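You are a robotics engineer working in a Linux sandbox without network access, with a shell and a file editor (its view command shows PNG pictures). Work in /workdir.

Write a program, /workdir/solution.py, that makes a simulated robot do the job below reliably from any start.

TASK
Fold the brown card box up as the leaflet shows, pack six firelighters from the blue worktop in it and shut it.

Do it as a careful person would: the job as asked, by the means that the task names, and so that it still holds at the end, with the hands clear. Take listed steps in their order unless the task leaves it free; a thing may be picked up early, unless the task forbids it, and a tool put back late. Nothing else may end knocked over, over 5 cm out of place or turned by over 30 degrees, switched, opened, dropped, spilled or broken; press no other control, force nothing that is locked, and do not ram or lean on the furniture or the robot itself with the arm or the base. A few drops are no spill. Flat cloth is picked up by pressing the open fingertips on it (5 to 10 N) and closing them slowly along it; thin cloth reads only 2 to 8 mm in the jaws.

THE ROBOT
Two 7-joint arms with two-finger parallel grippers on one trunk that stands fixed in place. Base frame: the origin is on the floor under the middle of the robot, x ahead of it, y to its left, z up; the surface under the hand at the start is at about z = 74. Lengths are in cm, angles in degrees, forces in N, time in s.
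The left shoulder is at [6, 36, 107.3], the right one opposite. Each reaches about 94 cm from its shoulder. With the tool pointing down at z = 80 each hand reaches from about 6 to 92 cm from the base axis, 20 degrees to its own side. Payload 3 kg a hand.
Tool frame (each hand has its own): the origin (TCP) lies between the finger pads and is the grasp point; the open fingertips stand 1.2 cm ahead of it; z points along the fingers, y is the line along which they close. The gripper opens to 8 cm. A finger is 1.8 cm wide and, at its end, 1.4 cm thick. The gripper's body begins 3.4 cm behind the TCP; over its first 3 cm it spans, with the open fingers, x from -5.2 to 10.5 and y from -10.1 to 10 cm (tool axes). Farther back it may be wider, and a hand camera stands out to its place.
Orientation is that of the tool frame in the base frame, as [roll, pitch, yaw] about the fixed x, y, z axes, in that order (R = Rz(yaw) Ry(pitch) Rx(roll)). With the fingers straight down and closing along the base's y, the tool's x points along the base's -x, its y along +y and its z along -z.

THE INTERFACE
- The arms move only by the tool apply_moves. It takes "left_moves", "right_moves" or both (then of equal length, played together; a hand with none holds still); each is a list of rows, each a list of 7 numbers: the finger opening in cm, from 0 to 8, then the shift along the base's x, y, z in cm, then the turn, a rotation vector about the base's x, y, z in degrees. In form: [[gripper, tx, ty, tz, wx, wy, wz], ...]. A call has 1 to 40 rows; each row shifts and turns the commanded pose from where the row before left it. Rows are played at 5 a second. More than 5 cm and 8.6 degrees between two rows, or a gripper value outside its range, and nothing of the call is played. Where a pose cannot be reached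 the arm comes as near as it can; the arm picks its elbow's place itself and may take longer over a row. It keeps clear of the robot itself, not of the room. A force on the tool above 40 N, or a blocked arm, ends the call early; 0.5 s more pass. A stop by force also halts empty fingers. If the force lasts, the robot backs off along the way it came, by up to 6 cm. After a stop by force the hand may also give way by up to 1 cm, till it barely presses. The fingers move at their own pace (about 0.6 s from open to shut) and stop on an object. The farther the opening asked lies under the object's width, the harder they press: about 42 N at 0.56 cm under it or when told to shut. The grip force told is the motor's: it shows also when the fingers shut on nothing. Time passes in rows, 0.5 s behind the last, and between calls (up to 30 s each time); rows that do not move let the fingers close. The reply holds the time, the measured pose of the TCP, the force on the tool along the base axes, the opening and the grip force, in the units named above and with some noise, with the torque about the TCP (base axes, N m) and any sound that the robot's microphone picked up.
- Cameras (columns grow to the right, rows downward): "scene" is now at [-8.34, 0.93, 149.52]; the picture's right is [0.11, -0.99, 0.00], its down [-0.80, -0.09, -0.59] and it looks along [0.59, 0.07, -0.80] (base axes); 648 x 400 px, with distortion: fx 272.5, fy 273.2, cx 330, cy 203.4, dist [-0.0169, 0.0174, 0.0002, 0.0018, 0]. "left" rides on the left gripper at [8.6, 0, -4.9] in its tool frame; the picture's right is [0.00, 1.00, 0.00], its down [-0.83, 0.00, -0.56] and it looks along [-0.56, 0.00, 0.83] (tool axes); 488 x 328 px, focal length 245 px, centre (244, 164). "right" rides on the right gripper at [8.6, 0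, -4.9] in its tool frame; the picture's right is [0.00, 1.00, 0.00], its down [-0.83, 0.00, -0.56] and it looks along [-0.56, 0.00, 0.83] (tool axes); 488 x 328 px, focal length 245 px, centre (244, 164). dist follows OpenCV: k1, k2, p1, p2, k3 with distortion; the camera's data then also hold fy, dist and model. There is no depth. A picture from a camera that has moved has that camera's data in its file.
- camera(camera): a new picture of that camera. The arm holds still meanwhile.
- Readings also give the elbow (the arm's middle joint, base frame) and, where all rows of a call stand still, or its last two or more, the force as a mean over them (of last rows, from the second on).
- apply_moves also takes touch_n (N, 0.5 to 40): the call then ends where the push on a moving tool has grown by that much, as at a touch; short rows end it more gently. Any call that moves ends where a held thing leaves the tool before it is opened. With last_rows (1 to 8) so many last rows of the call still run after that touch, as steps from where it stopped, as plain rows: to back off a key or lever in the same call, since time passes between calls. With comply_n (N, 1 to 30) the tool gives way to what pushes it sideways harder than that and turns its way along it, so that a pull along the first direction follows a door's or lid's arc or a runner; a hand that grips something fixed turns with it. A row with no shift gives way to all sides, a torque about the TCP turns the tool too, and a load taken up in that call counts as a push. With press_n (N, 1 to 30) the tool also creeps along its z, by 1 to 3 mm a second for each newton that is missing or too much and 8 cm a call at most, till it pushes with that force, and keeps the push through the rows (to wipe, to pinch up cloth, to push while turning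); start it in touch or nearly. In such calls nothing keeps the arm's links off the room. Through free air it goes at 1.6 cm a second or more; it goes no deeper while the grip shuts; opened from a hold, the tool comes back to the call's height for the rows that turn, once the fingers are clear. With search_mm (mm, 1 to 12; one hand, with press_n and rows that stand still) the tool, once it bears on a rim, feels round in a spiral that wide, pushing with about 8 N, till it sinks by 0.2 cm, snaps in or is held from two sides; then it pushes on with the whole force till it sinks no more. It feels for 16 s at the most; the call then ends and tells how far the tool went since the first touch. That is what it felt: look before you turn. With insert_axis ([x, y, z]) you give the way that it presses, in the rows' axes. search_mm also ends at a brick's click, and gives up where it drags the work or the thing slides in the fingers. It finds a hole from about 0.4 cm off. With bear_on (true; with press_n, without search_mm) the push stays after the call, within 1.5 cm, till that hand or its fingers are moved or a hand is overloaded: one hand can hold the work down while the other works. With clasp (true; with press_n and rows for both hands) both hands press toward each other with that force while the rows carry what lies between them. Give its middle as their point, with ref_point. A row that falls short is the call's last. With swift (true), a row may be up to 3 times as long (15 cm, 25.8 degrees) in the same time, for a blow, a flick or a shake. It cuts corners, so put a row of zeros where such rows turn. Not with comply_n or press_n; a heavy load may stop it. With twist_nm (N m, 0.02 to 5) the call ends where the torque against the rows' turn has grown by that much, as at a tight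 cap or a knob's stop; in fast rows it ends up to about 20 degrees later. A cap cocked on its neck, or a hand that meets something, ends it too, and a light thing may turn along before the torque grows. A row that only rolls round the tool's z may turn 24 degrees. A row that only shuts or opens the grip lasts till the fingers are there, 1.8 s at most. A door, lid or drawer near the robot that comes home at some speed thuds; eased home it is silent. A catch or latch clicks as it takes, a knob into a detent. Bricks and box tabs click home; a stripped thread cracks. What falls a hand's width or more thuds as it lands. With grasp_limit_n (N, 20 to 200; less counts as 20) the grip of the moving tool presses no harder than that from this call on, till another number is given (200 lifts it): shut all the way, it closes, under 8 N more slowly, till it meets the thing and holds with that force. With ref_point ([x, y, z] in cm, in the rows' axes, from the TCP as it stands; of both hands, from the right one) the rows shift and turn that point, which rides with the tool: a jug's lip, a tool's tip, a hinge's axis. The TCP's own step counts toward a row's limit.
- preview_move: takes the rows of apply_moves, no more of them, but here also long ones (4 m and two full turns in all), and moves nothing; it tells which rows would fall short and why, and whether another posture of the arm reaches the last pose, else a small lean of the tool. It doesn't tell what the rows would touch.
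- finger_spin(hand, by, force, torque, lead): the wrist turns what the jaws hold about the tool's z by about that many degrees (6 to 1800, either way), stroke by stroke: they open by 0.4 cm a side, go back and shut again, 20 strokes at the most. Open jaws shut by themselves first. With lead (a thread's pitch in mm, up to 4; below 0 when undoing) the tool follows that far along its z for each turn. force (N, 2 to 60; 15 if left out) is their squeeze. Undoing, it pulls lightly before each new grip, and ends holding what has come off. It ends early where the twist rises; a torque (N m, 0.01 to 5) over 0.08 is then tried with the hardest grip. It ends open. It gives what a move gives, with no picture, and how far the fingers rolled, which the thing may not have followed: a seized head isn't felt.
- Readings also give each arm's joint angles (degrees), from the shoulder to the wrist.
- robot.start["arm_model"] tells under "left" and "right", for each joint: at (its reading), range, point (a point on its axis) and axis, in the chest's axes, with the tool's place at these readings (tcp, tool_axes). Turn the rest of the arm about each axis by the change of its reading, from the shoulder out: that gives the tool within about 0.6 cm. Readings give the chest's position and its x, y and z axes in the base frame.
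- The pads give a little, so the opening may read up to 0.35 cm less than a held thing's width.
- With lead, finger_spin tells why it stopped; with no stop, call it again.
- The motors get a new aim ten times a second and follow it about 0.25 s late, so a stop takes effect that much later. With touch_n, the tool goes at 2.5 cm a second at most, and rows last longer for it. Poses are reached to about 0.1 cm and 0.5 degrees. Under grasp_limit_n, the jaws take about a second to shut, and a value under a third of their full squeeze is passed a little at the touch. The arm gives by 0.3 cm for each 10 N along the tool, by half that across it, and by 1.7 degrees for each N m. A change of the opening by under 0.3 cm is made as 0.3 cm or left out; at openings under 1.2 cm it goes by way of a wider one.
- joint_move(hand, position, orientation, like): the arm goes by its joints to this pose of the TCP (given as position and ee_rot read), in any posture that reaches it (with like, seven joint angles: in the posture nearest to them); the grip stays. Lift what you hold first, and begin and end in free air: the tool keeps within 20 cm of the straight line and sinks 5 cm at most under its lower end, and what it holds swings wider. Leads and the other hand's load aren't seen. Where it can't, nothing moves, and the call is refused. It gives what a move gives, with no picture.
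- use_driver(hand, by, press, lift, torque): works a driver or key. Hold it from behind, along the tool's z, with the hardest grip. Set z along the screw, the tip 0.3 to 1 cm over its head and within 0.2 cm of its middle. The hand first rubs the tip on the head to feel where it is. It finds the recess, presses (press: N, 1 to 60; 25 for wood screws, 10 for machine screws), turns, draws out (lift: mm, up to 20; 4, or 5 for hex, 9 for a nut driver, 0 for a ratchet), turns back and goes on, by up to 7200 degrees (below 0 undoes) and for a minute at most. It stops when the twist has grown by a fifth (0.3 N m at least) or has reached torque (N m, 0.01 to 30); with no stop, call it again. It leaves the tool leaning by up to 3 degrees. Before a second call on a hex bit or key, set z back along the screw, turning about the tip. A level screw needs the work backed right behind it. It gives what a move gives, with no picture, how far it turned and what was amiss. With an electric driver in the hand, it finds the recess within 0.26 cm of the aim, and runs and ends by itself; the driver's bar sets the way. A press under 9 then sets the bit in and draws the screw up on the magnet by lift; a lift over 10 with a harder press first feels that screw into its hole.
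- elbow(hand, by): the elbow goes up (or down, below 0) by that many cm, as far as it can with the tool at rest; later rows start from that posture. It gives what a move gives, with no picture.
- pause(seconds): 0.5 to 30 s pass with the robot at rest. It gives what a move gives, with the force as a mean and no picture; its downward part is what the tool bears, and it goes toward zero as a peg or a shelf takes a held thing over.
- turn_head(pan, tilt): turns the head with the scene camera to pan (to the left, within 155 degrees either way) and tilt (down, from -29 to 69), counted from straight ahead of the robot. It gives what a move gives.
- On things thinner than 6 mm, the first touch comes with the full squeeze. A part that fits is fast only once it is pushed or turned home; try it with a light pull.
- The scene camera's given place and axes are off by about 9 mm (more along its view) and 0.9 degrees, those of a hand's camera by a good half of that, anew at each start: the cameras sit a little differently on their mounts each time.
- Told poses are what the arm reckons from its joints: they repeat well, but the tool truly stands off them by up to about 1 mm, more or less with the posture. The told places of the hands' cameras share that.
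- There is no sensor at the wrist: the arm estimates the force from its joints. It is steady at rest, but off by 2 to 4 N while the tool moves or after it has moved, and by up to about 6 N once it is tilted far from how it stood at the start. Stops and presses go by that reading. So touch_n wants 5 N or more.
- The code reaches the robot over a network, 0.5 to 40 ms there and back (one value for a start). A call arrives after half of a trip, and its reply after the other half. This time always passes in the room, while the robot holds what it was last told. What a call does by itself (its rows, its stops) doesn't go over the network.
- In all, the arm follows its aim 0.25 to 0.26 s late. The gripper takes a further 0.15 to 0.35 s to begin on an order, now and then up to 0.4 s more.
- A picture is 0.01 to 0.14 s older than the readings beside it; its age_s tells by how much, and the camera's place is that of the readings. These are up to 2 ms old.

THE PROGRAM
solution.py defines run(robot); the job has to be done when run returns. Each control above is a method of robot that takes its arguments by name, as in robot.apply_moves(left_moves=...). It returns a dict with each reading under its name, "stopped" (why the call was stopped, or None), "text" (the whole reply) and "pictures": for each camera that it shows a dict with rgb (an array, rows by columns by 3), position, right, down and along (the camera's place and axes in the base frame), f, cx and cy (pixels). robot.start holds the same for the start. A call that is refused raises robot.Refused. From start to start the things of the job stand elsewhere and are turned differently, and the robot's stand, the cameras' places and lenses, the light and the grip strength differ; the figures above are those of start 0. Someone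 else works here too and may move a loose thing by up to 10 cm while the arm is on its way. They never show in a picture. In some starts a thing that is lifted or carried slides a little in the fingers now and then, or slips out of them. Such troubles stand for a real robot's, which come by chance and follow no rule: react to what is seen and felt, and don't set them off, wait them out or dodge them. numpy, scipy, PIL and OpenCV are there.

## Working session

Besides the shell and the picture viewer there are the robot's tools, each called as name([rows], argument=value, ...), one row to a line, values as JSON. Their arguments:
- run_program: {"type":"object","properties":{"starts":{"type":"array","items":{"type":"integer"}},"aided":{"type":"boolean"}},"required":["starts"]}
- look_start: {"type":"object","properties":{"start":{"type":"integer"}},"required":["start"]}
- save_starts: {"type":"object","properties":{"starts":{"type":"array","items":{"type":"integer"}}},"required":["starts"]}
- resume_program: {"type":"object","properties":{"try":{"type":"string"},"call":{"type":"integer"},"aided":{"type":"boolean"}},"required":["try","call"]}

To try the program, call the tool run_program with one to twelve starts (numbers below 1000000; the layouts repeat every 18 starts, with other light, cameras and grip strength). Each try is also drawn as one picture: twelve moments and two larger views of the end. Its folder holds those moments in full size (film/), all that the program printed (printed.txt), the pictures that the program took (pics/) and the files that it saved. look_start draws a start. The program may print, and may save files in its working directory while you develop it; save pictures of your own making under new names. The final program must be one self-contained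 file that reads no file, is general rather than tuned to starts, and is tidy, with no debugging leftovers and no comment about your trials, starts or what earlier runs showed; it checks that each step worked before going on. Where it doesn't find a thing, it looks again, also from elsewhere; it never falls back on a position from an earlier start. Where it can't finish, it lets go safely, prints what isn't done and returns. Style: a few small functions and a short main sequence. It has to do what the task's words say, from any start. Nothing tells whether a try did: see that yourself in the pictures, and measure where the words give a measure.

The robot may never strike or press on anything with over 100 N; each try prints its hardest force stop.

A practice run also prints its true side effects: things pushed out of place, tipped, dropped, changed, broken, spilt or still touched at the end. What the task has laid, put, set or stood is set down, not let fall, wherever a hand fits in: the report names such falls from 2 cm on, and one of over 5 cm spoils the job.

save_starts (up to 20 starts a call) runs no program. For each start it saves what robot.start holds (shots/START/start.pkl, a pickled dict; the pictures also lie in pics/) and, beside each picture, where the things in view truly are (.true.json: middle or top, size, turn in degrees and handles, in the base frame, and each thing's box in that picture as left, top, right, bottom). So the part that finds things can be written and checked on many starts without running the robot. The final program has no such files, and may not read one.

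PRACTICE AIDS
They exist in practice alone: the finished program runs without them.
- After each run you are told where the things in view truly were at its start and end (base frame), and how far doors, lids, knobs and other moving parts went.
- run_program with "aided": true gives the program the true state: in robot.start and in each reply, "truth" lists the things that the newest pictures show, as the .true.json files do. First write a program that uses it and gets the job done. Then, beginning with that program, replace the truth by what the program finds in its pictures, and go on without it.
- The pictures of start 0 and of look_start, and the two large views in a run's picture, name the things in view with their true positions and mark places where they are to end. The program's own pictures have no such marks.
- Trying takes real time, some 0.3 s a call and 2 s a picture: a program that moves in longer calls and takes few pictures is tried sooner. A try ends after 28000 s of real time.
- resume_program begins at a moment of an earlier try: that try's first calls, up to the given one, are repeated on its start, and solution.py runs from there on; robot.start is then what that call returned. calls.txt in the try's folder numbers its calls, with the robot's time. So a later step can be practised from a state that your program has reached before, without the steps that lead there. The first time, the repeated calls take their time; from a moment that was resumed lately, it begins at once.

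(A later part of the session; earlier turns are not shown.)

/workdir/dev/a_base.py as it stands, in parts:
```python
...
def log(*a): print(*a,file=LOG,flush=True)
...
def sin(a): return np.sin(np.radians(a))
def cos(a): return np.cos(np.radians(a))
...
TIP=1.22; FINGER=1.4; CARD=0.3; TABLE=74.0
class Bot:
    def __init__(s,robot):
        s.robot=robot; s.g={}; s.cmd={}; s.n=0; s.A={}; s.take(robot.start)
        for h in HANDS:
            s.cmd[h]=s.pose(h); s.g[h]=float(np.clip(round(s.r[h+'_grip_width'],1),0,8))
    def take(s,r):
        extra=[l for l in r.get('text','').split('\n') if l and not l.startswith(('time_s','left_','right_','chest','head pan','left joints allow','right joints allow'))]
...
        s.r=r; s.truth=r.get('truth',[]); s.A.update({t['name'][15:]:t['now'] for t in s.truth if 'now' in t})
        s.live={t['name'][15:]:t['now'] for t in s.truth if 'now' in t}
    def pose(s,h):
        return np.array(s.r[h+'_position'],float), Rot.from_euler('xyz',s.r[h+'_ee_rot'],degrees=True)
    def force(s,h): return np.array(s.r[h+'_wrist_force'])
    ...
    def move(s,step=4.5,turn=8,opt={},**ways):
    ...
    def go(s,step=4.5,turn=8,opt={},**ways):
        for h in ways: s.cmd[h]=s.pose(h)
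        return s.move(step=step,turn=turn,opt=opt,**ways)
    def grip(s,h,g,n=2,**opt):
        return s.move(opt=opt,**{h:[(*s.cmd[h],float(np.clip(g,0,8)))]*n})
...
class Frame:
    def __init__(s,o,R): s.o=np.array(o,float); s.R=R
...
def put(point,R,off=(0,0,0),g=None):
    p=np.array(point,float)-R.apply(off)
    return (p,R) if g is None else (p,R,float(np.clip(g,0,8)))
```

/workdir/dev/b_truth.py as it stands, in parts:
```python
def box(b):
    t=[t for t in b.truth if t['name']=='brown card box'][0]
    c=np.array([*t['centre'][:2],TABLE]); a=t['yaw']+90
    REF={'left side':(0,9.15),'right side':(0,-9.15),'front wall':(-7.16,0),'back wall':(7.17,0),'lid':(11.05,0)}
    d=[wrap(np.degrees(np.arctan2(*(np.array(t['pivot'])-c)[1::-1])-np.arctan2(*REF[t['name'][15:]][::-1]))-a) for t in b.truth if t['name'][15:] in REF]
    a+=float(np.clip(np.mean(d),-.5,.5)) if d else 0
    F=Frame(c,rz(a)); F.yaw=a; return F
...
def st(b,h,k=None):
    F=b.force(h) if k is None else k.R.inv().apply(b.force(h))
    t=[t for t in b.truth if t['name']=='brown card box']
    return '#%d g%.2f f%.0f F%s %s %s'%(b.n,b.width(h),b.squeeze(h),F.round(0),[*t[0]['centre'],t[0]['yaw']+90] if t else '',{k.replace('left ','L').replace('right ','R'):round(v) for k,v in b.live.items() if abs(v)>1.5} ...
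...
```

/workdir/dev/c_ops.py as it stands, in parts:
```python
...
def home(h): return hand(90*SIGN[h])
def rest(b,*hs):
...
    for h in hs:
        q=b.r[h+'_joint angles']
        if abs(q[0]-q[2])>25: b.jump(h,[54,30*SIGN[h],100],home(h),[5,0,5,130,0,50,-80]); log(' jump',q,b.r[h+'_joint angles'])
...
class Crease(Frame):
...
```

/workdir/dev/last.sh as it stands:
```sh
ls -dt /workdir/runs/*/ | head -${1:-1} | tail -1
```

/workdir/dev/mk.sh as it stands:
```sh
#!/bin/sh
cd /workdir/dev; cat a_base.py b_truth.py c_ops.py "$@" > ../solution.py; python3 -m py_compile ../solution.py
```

```bash
cd /workdir; cat $(dev/last.sh)/log.txt | cut -c1-300 | head -70
```

```text
edge [22.5 22.5 22.5 22.5 22.5 22.4 22.6 22.6 22.7 22.7 22.6 22.7 22.8]
 jump [-23.4, -6.6, 30.2, 136.5, 4.6, 49.3, -86.5] [0.3, -5.7, 6.8, 136.4, 1.1, 49.2, -83.8]
 jump [-72.2, -25.0, 76.7, 134.9, 29.9, 55.2, -105.2] [7.2, -5.6, -0.2, 136.5, 0.3, 49.1, -83.3]
right side
 drag [-1.8  3.7 11.8] [-3.2 -1.9  9.7]
  TEXT 51 stops so far: 1, the hardest at 40 N | stopped in row 24 (left hand): the force on the tool passed its limit at 40 N (the readings are from after the stop); the commanded pose is now the measured one
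 drag [ 0.4  0.8 -0.7] [-1.2 -0.8  1.6]
  TEXT 52 stops so far: 1, the hardest at 40 N
  TEXT 53 stops so far: 1, the hardest at 40 N
  TEXT 54 stops so far: 1, the hardest at 40 N
 jump [27.9, -6.1, -20.6, 136.4, -2.9, 49.3, -80.4] [8.4, -5.6, -1.3, 136.4, -0.3, 49.3, -82.9]
 want [32.87 -6.  ] -90 got [44.88 -0.7 ] -71.7
  TEXT 56 stops so far: 1, the hardest at 40 N
  TEXT 57 stops so far: 1, the hardest at 40 N
  TEXT 58 stops so far: 1, the hardest at 40 N
 drag [-3.6  1.8 14.3] [-3.5 -2.9 11.4]
  TEXT 59 stops so far: 2, the hardest at 40 N | stopped in row 8 (left hand): the force on the tool passed its limit at 40 N (the readings are from after the stop); the commanded pose is now the measured one
 drag [-3.7  2.1  8. ] [-0.6 -0.7  0.8]
  TEXT 60 stops so far: 2, the hardest at 40 N
  TEXT 61 stops so far: 2, the hardest at 40 N
  TEXT 62 stops so far: 2, the hardest at 40 N
 jump [16.7, -5.5, -9.5, 136.3, -1.1, 49.1, -81.9] [8.5, -5.6, -1.4, 136.5, -0.1, 49.1, -82.7]
 want [32.87 -6.  ] -90 got [44.3  -0.15] -82.4
  TEXT 64 stops so far: 2, the hardest at 40 N
  TEXT 65 stops so far: 2, the hardest at 40 N
  TEXT 66 stops so far: 2, the hardest at 40 N
 drag [ 0.4  2.1 10.4] [-2.6 -2.6 12.5]
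  TEXT 67 stops so far: 2, the hardest at 40 N
 drag [3.  4.6 8.8] [ 2.8 -0.1 10.2]
  TEXT 68 stops so far: 2, the hardest at 40 N
  TEXT 69 stops so far: 2, the hardest at 40 N
 want [32.87 -6.  ] -90 got [34.3 -5.8] -90.0
  TEXT 71 stops so far: 2, the hardest at 40 N
  TEXT 72 stops so far: 2, the hardest at 40 N
  TEXT 73 stops so far: 2, the hardest at 40 N
 drag [-2.   4.8 14.1] [-2.6 -2.2 13.9]
  TEXT 74 stops so far: 2, the hardest at 40 N
 drag [ 5.8  3.  11.3] [ 4.3 -2.  11.4]
  TEXT 75 stops so far: 2, the hardest at 40 N
  TEXT 76 stops so far: 2, the hardest at 40 N
 want [32.87 -6.  ] -90 got [33.13 -6.  ] -89.7
  TEXT 78 stops so far: 2, the hardest at 40 N
  TEXT 80 stops so far: 2, the hardest at 40 N
  TEXT 81 stops so far: 2, the hardest at 40 N
  TEXT 82 stops so far: 2, the hardest at 40 N
 down #82 g5.34 f0 F[-2.  2.  4.] [33.2, 0.0, 74.1, -90.0] {}
  TEXT 83 stops so far: 2, the hardest at 40 N
 shut #83 g3.50 f18 F[ 1.  3. 10.] [33.4, 0.0, 74.1, 270.0] {'Rside': 4}
  TEXT 84 stops so far: 2, the hardest at 40 N
  rise #84 g2.07 f16 F[-1.  2.  5.] [34.1, 0.0, 74.1, -90.0] {'Rside': 17}
  TEXT 85 stops so far: 2, the hardest at 40 N
  rise #85 g1.17 f16 F[-0.  1.  1.] [34.0, 0.0, 74.1, -90.0] {'Rside': 35}
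  TEXT 86 stops so far: 2, the hardest at 40 N
  rise #86 g0.75 f17 F[1. 0. 2.] [33.7, 0.0, 74.2, -90.0] {'Rside': 48}
  TEXT 87 stops so far: 2, the hardest at 40 N
  rise #87 g0.44 f17 F[0. 1. 1.] [33.2, 0.0, 74.5, -90.0] {'Rside': 58}
  TEXT 88 stops so far: 2, the hardest at 40 N
 clamp #88 g0.24 f38 F[1. 2. 0.] [32.8, 0.0, 74.3, -90.0] {'Rside': 68}
  TEXT 89 stops so far: 2, the hardest at 40 N
   114 #89 g0.24 f38 F[-0. -0.  2.] [32.5, 0.0, 74.3, -89.0] {'Rside': 112}
  TEXT 90 stops so far: 2, the hardest at 40 N
  TEXT 91 stops so far: 2, the hardest at 40 N
  TEXT 92 stops so far: 2, the hardest at 40 N
 done #92 g2.53 f0 F[-0.  0.  1.] [33.6, 0.0, 74.2, 270.0] {'Rside': 56}
  TEXT 93 stops so far: 2, the hardest at 40 N
  TEXT 94 stops so far: 2, the hardest at 40 N
 jump [-23.9, -6.6, 30.8, 136.4, 4.1, 49.4, -85.9] [9.0, -5.7, -1.8, 136.6, -0.2, 48.9, -82.7]
left side
  TEXT 96 stops so far: 2, the hardest at 40 N
  TEXT 97 stops so far: 2, the hardest at 40 N
```

```bash
cd /workdir; grep -v 'N$' $(dev/last.sh)/log.txt | cut -c1-150 | tail -42; sed -i "s/'right joints allow'))/'right joints allow','stops so far'))/" dev/a_base.py
```

```text
 drag [-2.3  3.6 12.2] [-0.5 -5.2 13.8]
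  TEXT 99 stops so far: 3, the hardest at 40 N | stopped in row 2 (right hand): the force on the tool passed its limit at 40 N (the readings are from 
 drag [0.4 1.4 0.3] [0.1 0.2 1.4]
  TEXT 100 stops so far: 4, the hardest at 40 N | stopped in row 4 (right hand): the force on the tool passed its limit at 40 N (the readings are from
 jump [-44.0, -8.9, 50.7, 136.4, 9.0, 49.5, -89.5] [7.3, -5.6, -0.2, 136.5, 0.0, 49.1, -82.7]
 want [44.6  0. ] 360 got [34.67 -5.4 ] 269.7
 drag [-0.9  3.1 11.6] [-1.5 -4.5 14.2]
  TEXT 107 stops so far: 5, the hardest at 40 N | stopped in row 2 (right hand): the force on the tool passed its limit at 40 N (the readings are from
 drag [1.4 1.  0. ] [-0.3 -1.2  1.3]
OFF 108 left [-0.11  0.05 -7.87] 1.7
OFF 108 right [-8.03 -6.47 -8.63] 31.6
 jump [38.6, -6.3, -31.5, 136.2, -3.7, 49.5, -80.5] [9.1, -5.7, -1.9, 136.5, -0.4, 49.0, -82.6]
 jump [-53.9, -11.9, 60.3, 136.6, 13.6, 49.6, -92.7] [8.5, -5.7, -1.3, 136.6, -0.5, 49.1, -82.5]
 want [44.6  0. ] 360 got [35.46 -5.1 ] 269.6
 drag [-1.6  2.6 11.5] [-2.1 -3.3 14.3]
  TEXT 116 stops so far: 6, the hardest at 40 N | stopped in row 3 (right hand): the force on the tool passed its limit at 40 N (the readings are from
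 drag [ 1.4  1.5 -0.1] [-0.7 -0.3  1.7]
OFF 117 left [-0.07  0.3  -8.52] 11.4
OFF 117 right [-8.96 -7.39 -8.75] 38.2
 jump [32.9, -6.1, -25.8, 136.4, -3.3, 49.2, -80.5] [11.2, -5.7, -4.0, 136.4, -0.4, 49.2, -82.3]
 jump [-37.5, -8.0, 44.3, 136.5, 7.3, 49.2, -88.2] [8.6, -5.6, -1.4, 136.5, -0.4, 49.1, -82.5]
 want [44.6  0. ] 360 got [36.86 -4.4 ] 269.6
 drag [-4.8  1.4 13.9] [-3.1 -2.6 13.4]
  TEXT 125 stops so far: 7, the hardest at 40 N | stopped in row 3 (right hand): the force on the tool passed its limit at 40 N (the readings are from
 drag [ 0.1  0.8 -0.8] [-0.1 -0.9  0.5]
OFF 126 left [ 0.16  0.54 -8.53] 11.6
OFF 126 right [-7.88 -6.7  -8.69] 35.1
OFF 127 left [-17.27 -29.54 -14.16] 78.3
OFF 127 right [ -4.39  23.32 -11.97] 55.2
 jump [52.5, 9.8, -3.1, 143.3, 0.9, 27.2, 36.8] [9.4, -5.6, -2.3, 136.4, -0.3, 49.3, -82.7]
 jump [-20.5, 23.6, 53.2, 130.9, -30.9, 38.7, -89.7] [6.7, -5.7, 0.5, 136.5, -0.2, 49.0, -82.8]
 want [44.6  0. ] 360 got [38.05 -3.7 ] 269.5
  TEXT 135 stops so far: 8, the hardest at 47 N | stopped in row 3 (right hand): the force on the tool passed its limit at 47 N (the readings are from
 down #135 g5.34 f0 F[ 3. -3.  7.] [38.1, 2.3, 74.2, 270.0] {}
 shut #136 g0.00 f30 F[-1. -1.  1.] [38.1, 2.3, 74.2, 270.0] {}
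  rise #137 g0.00 f30 F[ 0. -1.  0.] [38.1, 2.3, 74.2, 270.0] {}
  rise #138 g0.00 f30 F[ 1.  0. -0.] [38.1, 2.3, 74.2, 270.0] {}
  rise #139 g0.00 f30 F[ 1. -0. -0.] [38.1, 2.3, 74.2, 270.0] {}
  rise #140 g0.00 f30 F[ 1. -0. -0.] [38.1, 2.3, 74.2, 270.0] {}
 clamp #141 g0.00 f30 F[ 1. -0. -0.] [38.1, 2.3, 74.2, 270.0] {}
   114 #142 g0.00 f29 F[ 0. -1.  1.] [38.1, 2.3, 74.2, 270.0] {}
 done #145 g2.50 f0 F[-0. -1.  0.] [38.1, 2.3, 74.2, 270.0] {}
```

```bash
cd /workdir/dev
cat > e15.py <<'E'
def run(robot):
    b=Bot(robot); b.edge=22.6; h='right'; b.g[h]=0
    k=Crease(box(b),'right side',h)
    def G(th,s,g): return k.pose(s*cos(th),0.25+s*sin(th),th-90,[0,0,0],g)
    def release():
        b.move(turn=3,**{h:[G(t,3.64,0) for t in (105,95,85,78)]})
        b.grip(h,4); log('release',st(b,h,k)); b.go(**{h:[G(78,9,4)]}); log('  ',st(b,h,k))
    def regrip():
        k.__init__(box(b),'right side',h)
        b.go(**{h:[G(72,9,4),G(72,3.64,4)]}); b.grip(h,0); b.move(turn=3,**{h:[G(t,3.64,0) for t in (80,90,100,114)]}); log('bent',st(b,h,k),b.r['right_moment'])
    release()
    for i in range(2): b.take(robot.pause(seconds=20)); log('  wait',st(b,h,k))
    regrip(); b.take(robot.pause(seconds=30)); log(' held 30',st(b,h,k),b.r['right_moment']); release()
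    regrip()
    for i in range(4): b.move(turn=6,**{h:[G(t,3.64,0) for t in (100,90,80,72,80,90,100,114)]})
    release()
    B=box(b); H=lambda z:put(B(-12,2,CARD+z),home('left'),[0,0,TIP],0)
    b.go(left=[H(8),H(1)]); b.go(step=.3,left=[H(-.5)])
    k=Crease(B,'right side',h); k.o=k.o+B.R.apply([4,0,0])
    Pu=lambda th,r=3.2,d=0.15:k.pose(r*cos(th)+d*sin(th),0.15+r*sin(th)-d*cos(th),0,[0,-1.4,TIP],0)
    for t1 in (125,140,155,168,178):
        b.go(**{h:[k.pose(4.5,8,0,[0,-1.4,TIP],0),k.pose(4.5,2.8,0,[0,-1.4,TIP],0)]})
        b.move(step=0.5,**{h:[Pu(t) for t in np.linspace(70,t1,12)]}); log('push',t1,st(b,h,k),b.force('left'))
        b.move(step=0.5,**{h:[Pu(t) for t in np.linspace(t1,60,8)]+[k.pose(4.5,3,0,[0,-1.4,TIP],0)]}); log('  ',st(b,h,k))
    b.take(robot.pause(seconds=30)); log('  wait',st(b,h,k))
E
./mk.sh e15.py
```

```text
(no output)
```

resume_program(try="runs/025_start1", call=89, aided=true)

```text
start 1: the program ran to its end; ended at 368 s after 40 calls; force stops 3, the hardest at 40 N; side effects: fl box roll is still touched; fl box inner is still touched; picture: runs/026_start1/film.png
truly, at the start (base frame, cm): brown card box middle [46.3, -0.4, 74.1], turned -125.0 degrees; firelighter middle [37.2, 35.0, 75.3], turned -6.0 degrees; brown card box inside top [46.5, -0.5, 74.3], turned -125.0 degrees; firelighter middle [37.4, 24.2, 75.3], turned -78.0 degrees; firelighter middle [58.5, -30.3, 75.3], turned 84.0 degrees; firelighter middle [50.2, -28.5, 75.3], turned 168.0 degrees; firelighter middle [32.3, -26.0, 75.3], turned 84.0 degrees; firelighter middle [45.2, 28.1, 75.3], turned 3.0 degrees; brown card box right lid wing middle [55.3, -19.0, 74.1], turned to 0.0 degrees (shut 90.0, open 0.0); brown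 card box right back ear middle [47.4, -14.6, 74.1], turned to 0.0 degrees (shut 90.0, open 0.0); brown card box left front ear middle [45.0, 14.0, 74.1], turned to 0.0 degrees (shut 90.0, open 0.0); brown card box left side middle [52.7, 8.8, 74.1], turned to 0.0 degrees (shut 90.0, open 0.0); brown card box lid middle [60.9, -10.5, 74.1], turned to 0.0 degrees (shut 90.0, open 0.0); brown card box lid flap middle [67.6, -15.1, 74.1], turned to 0.0 degrees (shut 90.0, open 0.0); brown card box left back ear middle [60.1, 3.6, 74.1], turned to 0.0 degrees (shut 90.0, open 0.0); brown card box back wall middle [53.8, -5.6, 74.1], turned to -0.0 degrees (shut 90.0, open 0.0)
truly, at the end (base frame, cm): brown card box middle [34.3, -0.2, 74.2], turned -180.0 degrees; firelighter middle [36.5, 43.9, 75.3], turned -6.0 degrees; firelighter middle [45.6, 43.9, 75.3], turned 2.0 degrees; firelighter middle [54.6, 44.1, 75.3], turned -77.0 degrees; firelighter middle [36.6, -44.1, 75.3], turned 84.0 degrees; brown card box inner wall middle [34.3, 13.4, 74.1], turned to 0.1 degrees (shut 90.0, open 0.0); brown card box front wall middle [34.3, 8.9, 74.2], turned to -0.0 degrees (shut 90.0, open 0.0); brown card box right side middle [25.0, -0.3, 76.1], turned to 83.7 degrees (shut 90.0, open 0.0); brown card box right back ear middle [24.8, -9.3, 76.0], turned to -5.3 degrees (shut 90.0, open 0.0); brown card box right front ear middle [24.7, 8.9, 76.1], turned to -5.2 degrees (shut 90.0, open 0.0); brown card box left front ear middle [45.4, 9.1, 74.2], turned to 0.3 degrees (shut 90.0, open 0.0); brown card box left side middle [45.5, -0.2, 74.2], turned to 1.1 degrees (shut 90.0, open 0.0); brown card box back wall middle [34.4, -9.4, 74.2], turned to -0.0 degrees (shut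 90.0, open 0.0); brown card box lid middle [34.4, -18.0, 74.1], turned to 0.0 degrees (shut 90.0, open 0.0); brown card box left back ear middle [45.5, -9.2, 74.2], turned to 0.1 degrees (shut 90.0, open 0.0); brown card box lid flap middle [34.5, -26.1, 74.2], turned to 0.1 degrees (shut 90.0, open 0.0)
truly, parts that move: brown card box right lid wing turns from 90 (shut) to 0 (open) degrees: 0 at the start, 0 to 0.1 on the way, 0.1 at the end; brown card box right back ear turns from 90 (shut) to 0 (open) degrees: 0 at the start, -12.5 to 0.1 on the way, -5.3 at the end; brown card box left front ear turns from 90 (shut) to 0 (open) degrees: 0 at the start, 0 to 0.3 on the way, 0.3 at the end; brown card box left side turns from 90 (shut) to 0 (open) degrees: 0 at the start, 0 to 1.2 on the way, 1.1 at the end; brown card box lid turns from 90 (shut) to 0 (open) degrees: 0 at the start, 0 to 0 on the way, 0 at the end; brown card box lid flap turns from 90 (shut) to 0 (open) degrees: 0 at the start, 0 to 0.1 on the way, 0.1 at the end; brown card box left back ear turns from 90 (shut) to 0 (open) degrees: 0 at the start, 0 to 0.1 on the way, 0.1 at the end; brown card box back wall turns from 90 (shut) to 0 (open) degrees: -0 at the start, -0.1 to 0.3 on the way, -0 at the end
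```

```bash
cd /workdir; cat $(dev/last.sh)/log.txt | cut -c1-200 | head -70
```

```text
release #2 g4.03 f0 F[0. 0. 1.] [32.6, -0.1, 74.2, -90.0] {'Rside': 56}
   #3 g4.03 f0 F[0. 1. 0.] [32.6, -0.1, 74.2, -90.0] {'Rside': 56}
  wait #3 g4.03 f0 F[0. 1. 0.] [32.6, -0.1, 74.2, -90.0] {'Rside': 56}
  wait #3 g4.03 f0 F[0. 1. 0.] [32.6, -0.1, 74.2, -90.0] {'Rside': 56}
bent #6 g0.20 f38 F[-4.  0. 11.] [32.5, 0.0, 74.7, -90.0] {'Rside': 117} [0.16, -0.09, -0.04]
 held 30 #6 g0.20 f37 F[-1.  1. 10.] [32.4, 0.0, 74.8, 270.0] {'Rside': 119} [-0.09, -0.04, -0.02]
release #8 g4.01 f0 F[-1.  0. -0.] [32.6, -0.1, 74.2, 270.0] {'Rside': 71}
   #9 g4.01 f0 F[-0.  0. -0.] [32.6, -0.1, 74.2, 270.0] {'Rside': 71}
bent #12 g0.24 f39 F[-0.  1.  2.] [32.6, 0.0, 74.2, 270.0] {'Rside': 114} [-0.2, -0.24, 0.04]
release #18 g4.01 f0 F[-1.  1.  1.] [32.7, -0.3, 74.2, 269.0] {'Rside': 71}
   #19 g4.01 f0 F[-1.  2.  0.] [32.7, -0.3, 74.2, 269.0] {'Rside': 71}
push 125 #23 g0.00 f29 F[-3.  5.  2.] [32.8, -0.3, 74.2, 269.0] {'Rside': 122} [-2.2  1.4 15.1]
   #24 g0.00 f29 F[-1. -1.  1.] [32.8, -0.3, 74.2, 269.0] {'Rside': 71}
push 140 #26 g0.00 f30 F[-1.  5.  5.] [32.8, -0.4, 74.1, 270.0] {'Rside': 135} [-1.   0.2 14.8]
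   #27 g0.00 f29 F[-1. -0.  2.] [32.9, -0.4, 74.2, 270.0] {'Rside': 74}
push 155 #29 g0.00 f29 F[-2.  9. 17.] [32.9, -0.3, 74.1, 270.0] {'Rside': 140, 'Rback ear': -5, 'Rfront ear': -5} [-0.7  1.2 15. ]
   #30 g0.00 f29 F[-0. -0.  1.] [32.9, -0.3, 74.2, 270.0] {'Rside': 78}
push 168 #32 g0.00 f29 F[-6. 15. 30.] [32.9, -0.3, 74.1, 270.0] {'Rside': 143, 'Rback ear': -9, 'Rfront ear': -9} [-0.2  0.9 14.5]
   #33 g0.00 f29 F[-0. -1. -0.] [32.9, -0.3, 74.2, 270.0] {'Rside': 81, 'Rback ear': -2, 'Rfront ear': -2}
  TEXT 35 stopped in row 29 (right hand): the force on the tool passed its limit at 40 N (the readings are from after the stop); the commanded pose is now the measured one
push 178 #35 g0.20 f0 F[ 1. -0.  2.] [33.8, -0.3, 74.1, -90.0] {'Rside': 140, 'Rback ear': -12, 'Rfront ear': -12} [-0.3  1.1  0.7]
   #36 g0.00 f0 F[ 0. -1. -0.] [34.3, -0.2, 74.2, -90.0] {'Rside': 84, 'Rback ear': -5, 'Rfront ear': -5}
  wait #36 g0.00 f0 F[ 0. -1. -0.] [34.3, -0.2, 74.2, -90.0] {'Rside': 84, 'Rback ear': -5, 'Rfront ear': -5}
```

```bash
cd /workdir; ls; ls dev; cat dev/mk.sh dev/last.sh; wc -l dev/*.py
```

```text
__pycache__
dev
list.py
list2.py
pics
runs
shots
solution.py
start0
a_base.py
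b_truth.py
c_ops.py
e1.py
e10.py
e11.py
e12.py
e13.py
e14.py
e15.py
e2.py
e3.py
e4.py
e5.py
e6.py
e7.py
e8.py
e9.py
edges.py
last.sh
lib0.py
lib1.py
mk.sh
#!/bin/sh
cd /workdir/dev; cat a_base.py b_truth.py c_ops.py "$@" > ../solution.py; python3 -m py_compile ../solution.py
ls -dt /workdir/runs/*/ | head -${1:-1} | tail -1
   72 dev/a_base.py
   23 dev/b_truth.py
   91 dev/c_ops.py
   16 dev/e1.py
   17 dev/e10.py
   16 dev/e11.py
    5 dev/e12.py
   14 dev/e13.py
    9 dev/e14.py
   25 dev/e15.py
   39 dev/e2.py
   48 dev/e3.py
   48 dev/e4.py
   49 dev/e5.py
   51 dev/e6.py
   10 dev/e7.py
   19 dev/e8.py
    8 dev/e9.py
   14 dev/edges.py
   53 dev/lib0.py
   89 dev/lib1.py
  716 total
```

```bash
cd /workdir; cat dev/a_base.py dev/b_truth.py dev/c_ops.py
```

```text
import numpy as np, cv2
from scipy.spatial.transform import Rotation as Rot
np.set_printoptions(precision=2,suppress=True,linewidth=200)
LOG=open('log.txt','w')
def log(*a): print(*a,file=LOG,flush=True)
def rx(a): return Rot.from_euler('x',a,degrees=True)
def ry(a): return Rot.from_euler('y',a,degrees=True)
def rz(a): return Rot.from_euler('z',a,degrees=True)
def sin(a): return np.sin(np.radians(a))
def cos(a): return np.cos(np.radians(a))
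def wrap(a,n=360): return (a+n/2)%n-n/2
DOWN=ry(180)
HANDS=('left','right'); SIGN={'left':1,'right':-1}; OTHER={'left':'right','right':'left'}
TIP=1.22; FINGER=1.4; CARD=0.3; TABLE=74.0
class Bot:
    def __init__(s,robot):
        s.robot=robot; s.g={}; s.cmd={}; s.n=0; s.A={}; s.take(robot.start)
        for h in HANDS:
            s.cmd[h]=s.pose(h); s.g[h]=float(np.clip(round(s.r[h+'_grip_width'],1),0,8))
    def take(s,r):
        extra=[l for l in r.get('text','').split('\n') if l and not l.startswith(('time_s','left_','right_','chest','head pan','left joints allow','right joints allow','stops so far'))]
        if extra and s.n and extra!=['taken']: log('  TEXT',s.n+1,' | '.join(extra)[:330])
        s.r=r; s.truth=r.get('truth',[]); s.A.update({t['name'][15:]:t['now'] for t in s.truth if 'now' in t})
        s.live={t['name'][15:]:t['now'] for t in s.truth if 'now' in t}
    def pose(s,h):
        return np.array(s.r[h+'_position'],float), Rot.from_euler('xyz',s.r[h+'_ee_rot'],degrees=True)
    def force(s,h): return np.array(s.r[h+'_wrist_force'])
    def width(s,h): return s.r[h+'_grip_width']
    def squeeze(s,h): return s.r[h+'_finger_force']
    def rows(s,h,way,step,turn):
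        p,R=s.cmd[h]; g=s.g[h]; out=[]
        for q,Q,*gg in way:
            q=np.array(q,float); d=q-p; w=(Q*R.inv()).as_rotvec(degrees=True)
            n=int(max(np.linalg.norm(d)/step,np.linalg.norm(w)/turn)-1e-6)+1
            g=gg[0] if gg else g
            out+=[[g,*(d/n),*(w/n)]]*n
            p,R=q,Q
        return out,(p,R),g
    def move(s,step=4.5,turn=8,opt={},**ways):
        rows={}
        for h,w in ways.items(): rows[h],s.cmd[h],s.g[h]=s.rows(h,w,step,turn)
        n=max(map(len,rows.values()))
        for h in rows: rows[h]+=[[s.g[h],0,0,0,0,0,0]]*(n-len(rows[h]))
        for i in range(0,n,40):
            s.take(s.robot.apply_moves(**{h+'_moves':[[float(x) for x in r] for r in rows[h][i:i+40]] for h in rows},**opt)); s.n+=1
            if s.r['stopped']:
                for h in rows: s.cmd[h]=s.pose(h)
                pass
                return s.r['stopped']
        for h in rows:
            e=s.pose(h)[0]-s.cmd[h][0]; a=(s.pose(h)[1]*s.cmd[h][1].inv()).magnitude()*57.3
            if np.linalg.norm(e)>1.6 or a>3: log('OFF',s.n,h,e,round(a,1))
    def go(s,step=4.5,turn=8,opt={},**ways):
        for h in ways: s.cmd[h]=s.pose(h)
        return s.move(step=step,turn=turn,opt=opt,**ways)
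    def grip(s,h,g,n=2,**opt):
        return s.move(opt=opt,**{h:[(*s.cmd[h],float(np.clip(g,0,8)))]*n})
    def shift(s,h,d,step=1,**opt):
        return s.move(step=step,opt=opt,**{h:[(s.cmd[h][0]+d,s.cmd[h][1])]})
    def jump(s,h,p,R,like):
        s.take(s.robot.joint_move(hand=h,position=[float(x) for x in p],orientation=R.as_euler('xyz',degrees=True).tolist(),like=like)); s.n+=1
        s.cmd[h]=s.pose(h)
    def cam(s,c):
        r=s.robot.camera(camera=c); s.n+=1; s.take({**s.r,**r}); return r['pictures'][c]
class Frame:
    def __init__(s,o,R): s.o=np.array(o,float); s.R=R
    def __call__(s,*p): return s.o+s.R.apply(p)
    def sub(s,p,R=Rot.identity()): return Frame(s(*p),s.R*R)
    def local(s,p): return s.R.inv().apply(np.array(p)-s.o)
def put(point,R,off=(0,0,0),g=None):
    p=np.array(point,float)-R.apply(off)
    return (p,R) if g is None else (p,R,float(np.clip(g,0,8)))
def box(b):
    t=[t for t in b.truth if t['name']=='brown card box'][0]
    c=np.array([*t['centre'][:2],TABLE]); a=t['yaw']+90
    REF={'left side':(0,9.15),'right side':(0,-9.15),'front wall':(-7.16,0),'back wall':(7.17,0),'lid':(11.05,0)}
    d=[wrap(np.degrees(np.arctan2(*(np.array(t['pivot'])-c)[1::-1])-np.arctan2(*REF[t['name'][15:]][::-1]))-a) for t in b.truth if t['name'][15:] in REF]
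    a+=float(np.clip(np.mean(d),-.5,.5)) if d else 0
    F=Frame(c,rz(a)); F.yaw=a; return F
def lighters(b): return [np.array(t['centre']) for t in b.truth if t['name']=='firelighter']
def st(b,h,k=None):
    F=b.force(h) if k is None else k.R.inv().apply(b.force(h))
    t=[t for t in b.truth if t['name']=='brown card box']
    return '#%d g%.2f f%.0f F%s %s %s'%(b.n,b.width(h),b.squeeze(h),F.round(0),[*t[0]['centre'],t[0]['yaw']+90] if t else '',{k.replace('left ','L').replace('right ','R'):round(v) for k,v in b.live.items() if abs(v)>1.5})
def table_edge(b):
    P=b.robot.start['pictures'].get('scene') or b.cam('scene')
    im=P['rgb'].astype('f4'); xs=np.arange(19,60,0.1); out=[]; ys=np.arange(-24,25,4)
    for y in ys:
        pts=np.c_[xs,np.full_like(xs,y),np.full_like(xs,74)]-P['position']
        R=np.array([P['right'],P['down'],P['along']])
        uv=cv2.projectPoints(pts@R.T,np.zeros(3),np.zeros(3),np.array([[P['f'],0,P['cx']],[0,P['fy'],P['cy']],[0,0,1]]),np.array(P['dist'],float))[0][:,0].astype('f4')
        c=cv2.remap(im,uv[:,:1],uv[:,1:],1)[:,0]
        blue=(c[:,2]-c[:,0])/(c.sum(1)+30)
        out.append(xs[np.argmax((blue>0.8*np.percentile(blue,97))&(c.sum(1)>200))])
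    log('edge',np.array(out)); return float(np.median(out))
CREASE={'left side':((0,9.15),90,3.92),'right side':((0,-9.15),-90,3.92),'left lid wing':((20,8.7),90,2.9),'right lid wing':((20,-8.7),-90,2.9),
        'lid flap':((24.39,0),0,3.0),'front wall':((-7.16,0),180,8.15)}
MID=6
def hand(d): return rz(d-180)*DOWN
def home(h): return hand(90*SIGN[h])
def rest(b,*hs):
    b.go(**{h:[(np.r_[b.pose(h)[0][:2],max(88,b.pose(h)[0][2])],b.pose(h)[1]),([54,30*SIGN[h],100],home(h))] for h in hs})
    for h in hs:
        q=b.r[h+'_joint angles']
        if abs(q[0]-q[2])>25: b.jump(h,[54,30*SIGN[h],100],home(h),[5,0,5,130,0,50,-80]); log(' jump',q,b.r[h+'_joint angles'])
def carry(b,h,src,dst,R,R2,z2=0):
    b.go(**{h:[([*src,83],R,7.5)]}); b.go(step=2,**{h:[([*src,75.6],R,7.5)]})
    b.grip(h,0,grasp_limit_n=20)
    b.go(**{h:[([*src,79+z2*5],R),([*dst,79+z2*5],R2)]}); b.go(step=1,**{h:[([*dst,75.65+z2],R2)]})
    b.grip(h,5.3); b.go(**{h:[([*dst,84],R2)]})
def park(b):
    fl=[f[:2] for f in lighters(b)]
    for h in HANDS:
        sg=SIGN[h]
        for i,f in enumerate(sorted([f for f in fl if f[1]*sg>0],key=lambda f:-abs(f[1]))):
            carry(b,h,f,[b.edge+14+9*i,sg*44],DOWN,DOWN)
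        rest(b,h)
def stroke(b,B,way,press=0.4):
    c,a=B(MID,0,0)[:2],B.yaw
    path=[(c,a)]
    for c1,a1 in way:
        a1=a+wrap(a1-a); n=int(abs(a1-a)/8)+1
        path+=[(c+(c1-c)*t,a+(a1-a)*t) for t in np.arange(1,n+1)/n]; c,a=np.array(c1),a1
    lid='left' if sin((B.yaw+a)/2)>0 else 'right'
    def W(c,a,z,h):
        u=19 if h==lid else -2
        return (np.r_[c,TABLE+CARD+TIP+z]+rz(a).apply([u-MID,0,0]),hand(a if h==lid else a+180),0)
    b.go(**{h:[W(*path[0],9,h)] for h in HANDS})
    b.go(step=3,**{h:[W(*path[0],1,h)] for h in HANDS})
    b.go(step=0.35,**{h:[W(*path[0],-press,h)] for h in HANDS}); log(' drag',b.force('left'),b.force('right'))
    for i in range(1,len(path)):
        n=int(np.linalg.norm(path[i][0]-path[i-1][0])/1.0+abs(path[i][1]-path[i-1][1])/4)+1
        seg=[(path[i-1][0]+(path[i][0]-path[i-1][0])*t,path[i-1][1]+(path[i][1]-path[i-1][1])*t) for t in np.arange(1,n+1)/n]
        pts=seg if i==1 else pts+seg
    b.move(**{h:[W(c,a,-press,h) for c,a in pts] for h in HANDS}); log(' drag',b.force('left'),b.force('right'))
    b.move(step=1.5,**{h:[W(c,a,0.6,h),W(c,a,9,h)] for h in HANDS})
    rest(b,*HANDS); b.cam('scene'); B=box(b); log(' want',c,round(a),'got',B(MID,0,0)[:2],round(B.yaw,1))
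def place(b,c,yaw):
    hub=np.array([b.edge+22,0])
    for i in range(4):
        B=box(b); da=wrap(yaw-B.yaw); c0=B(MID,0,0)[:2]
        if abs(da)<3 and abs(c0[0]-c[0])<0.5 and abs(c0[1]-c[1])<3: return
        if abs(da)>120: stroke(b,B,[(hub,B.yaw),(hub,0 if abs(yaw)>45 else 90*np.sign(sin(B.yaw)))])
        elif abs(da)>15: stroke(b,B,[(hub,B.yaw),(hub,yaw),(c,yaw)])
        else: stroke(b,B,[(c,yaw)])
def present(b,name,over):
    (u,v),out,L=CREASE[name]; yaw=wrap(180-out)
    place(b,np.array([b.edge-over+L,0])-rz(yaw).apply([u-MID,v,0])[:2],yaw)
class Crease(Frame):
    "y outward, z up, origin on the table under the hinge"
    def __init__(s,B,name,h):
        (u,v),out,s.L=CREASE[name]
        Frame.__init__(s,B(u,v,0),B.R*rz(out-90))
        s.flip=rz(180) if (s.R*DOWN).apply([1,0,0])@[-0.3,SIGN[h],0]<0 else rz(0)
    def pose(s,y,z,phi,off,g):
        p,R,g=put(s(0,y,z),s.R*rx(phi)*DOWN,off,g)
        return p,R*s.flip,g
def curl(b,h,k,th1,lean=19,lap=1.5):
    L=k.L; w=lap/np.tan(np.radians(lean)); D=w/cos(lean)-L; w+=1.0
    P=lambda z:k.pose(-D-0.5,z,-lean,[0,-w/2,TIP],w)
    b.go(**{h:[P(9)]}); b.go(step=2,**{h:[P(1.2)]}); b.go(step=0.3,**{h:[P(0.2)]}); log(' down',st(b,h,k))
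    b.grip(h,0,6,grasp_limit_n=20); log(' shut',st(b,h,k))
    s=L-lap+TIP
    G=lambda th,s,g,dz=0.4:k.pose(s*cos(th),0.15+dz+s*sin(th),th-90,[0,0,0],g)
    p0=b.cmd[h][0]; p1,R,g=G(90-lean,s,0); p1[:2]=p0[:2]
    for t in np.arange(1,5)/4:
        b.move(step=0.15,**{h:[(p0+(p1-p0)*t,R,0)]}); log('  rise',st(b,h,k))
    k.o=k.o+p1-G(90-lean,s,0)[0]
    b.grip(h,0,3,grasp_limit_n=200); log(' clamp',st(b,h,k))
    b.move(turn=3,**{h:[G(t,s,0) for t in np.linspace(90-lean,th1,8)[1:]]}); log('  ',th1,st(b,h,k))
    b.move(turn=3,**{h:[G(t,s,0,dz) for t,dz in zip(np.linspace(th1,th1-22,4)[1:],(.3,.2,.1))]})
    b.grip(h,2.5); b.go(**{h:[G(th1-22,10,2.5)]}); log(' done',st(b,h,k))
def bend(b,h,k,th0,th1,back=22):
    s=k.L-0.3
    G=lambda th,s,g:k.pose(s*cos(th),0.15+s*sin(th),th-90,[0,0,0],g)
    th=max(th0,72)
    b.go(**{h:[G(th,9,3)]}); b.go(step=1.5,**{h:[G(th,s,3)]})
    b.grip(h,0,grasp_limit_n=200); log(' grip',st(b,h,k))
    b.move(turn=3,**{h:[G(t,s,0) for t in np.linspace(th,th1,8)[1:]]}); log('  ',th1,st(b,h,k))
    b.move(turn=3,**{h:[G(t,s,0) for t in np.linspace(th1,th1-back,4)[1:]]})
    b.grip(h,2.5); b.go(**{h:[G(th1-back,9,2.5)]}); log(' done',st(b,h,k))
def raise_flap(b,name,goal,h='right'):
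    log(name); present(b,name,2.8)
    k=Crease(box(b),name,h); b.go(**{h:[k.pose(0,14,0,[0,0,0],5)]}); b.cam(h)
    curl(b,h,Crease(box(b),name,h),goal+24)
    rest(b,h); b.cam('scene')
```

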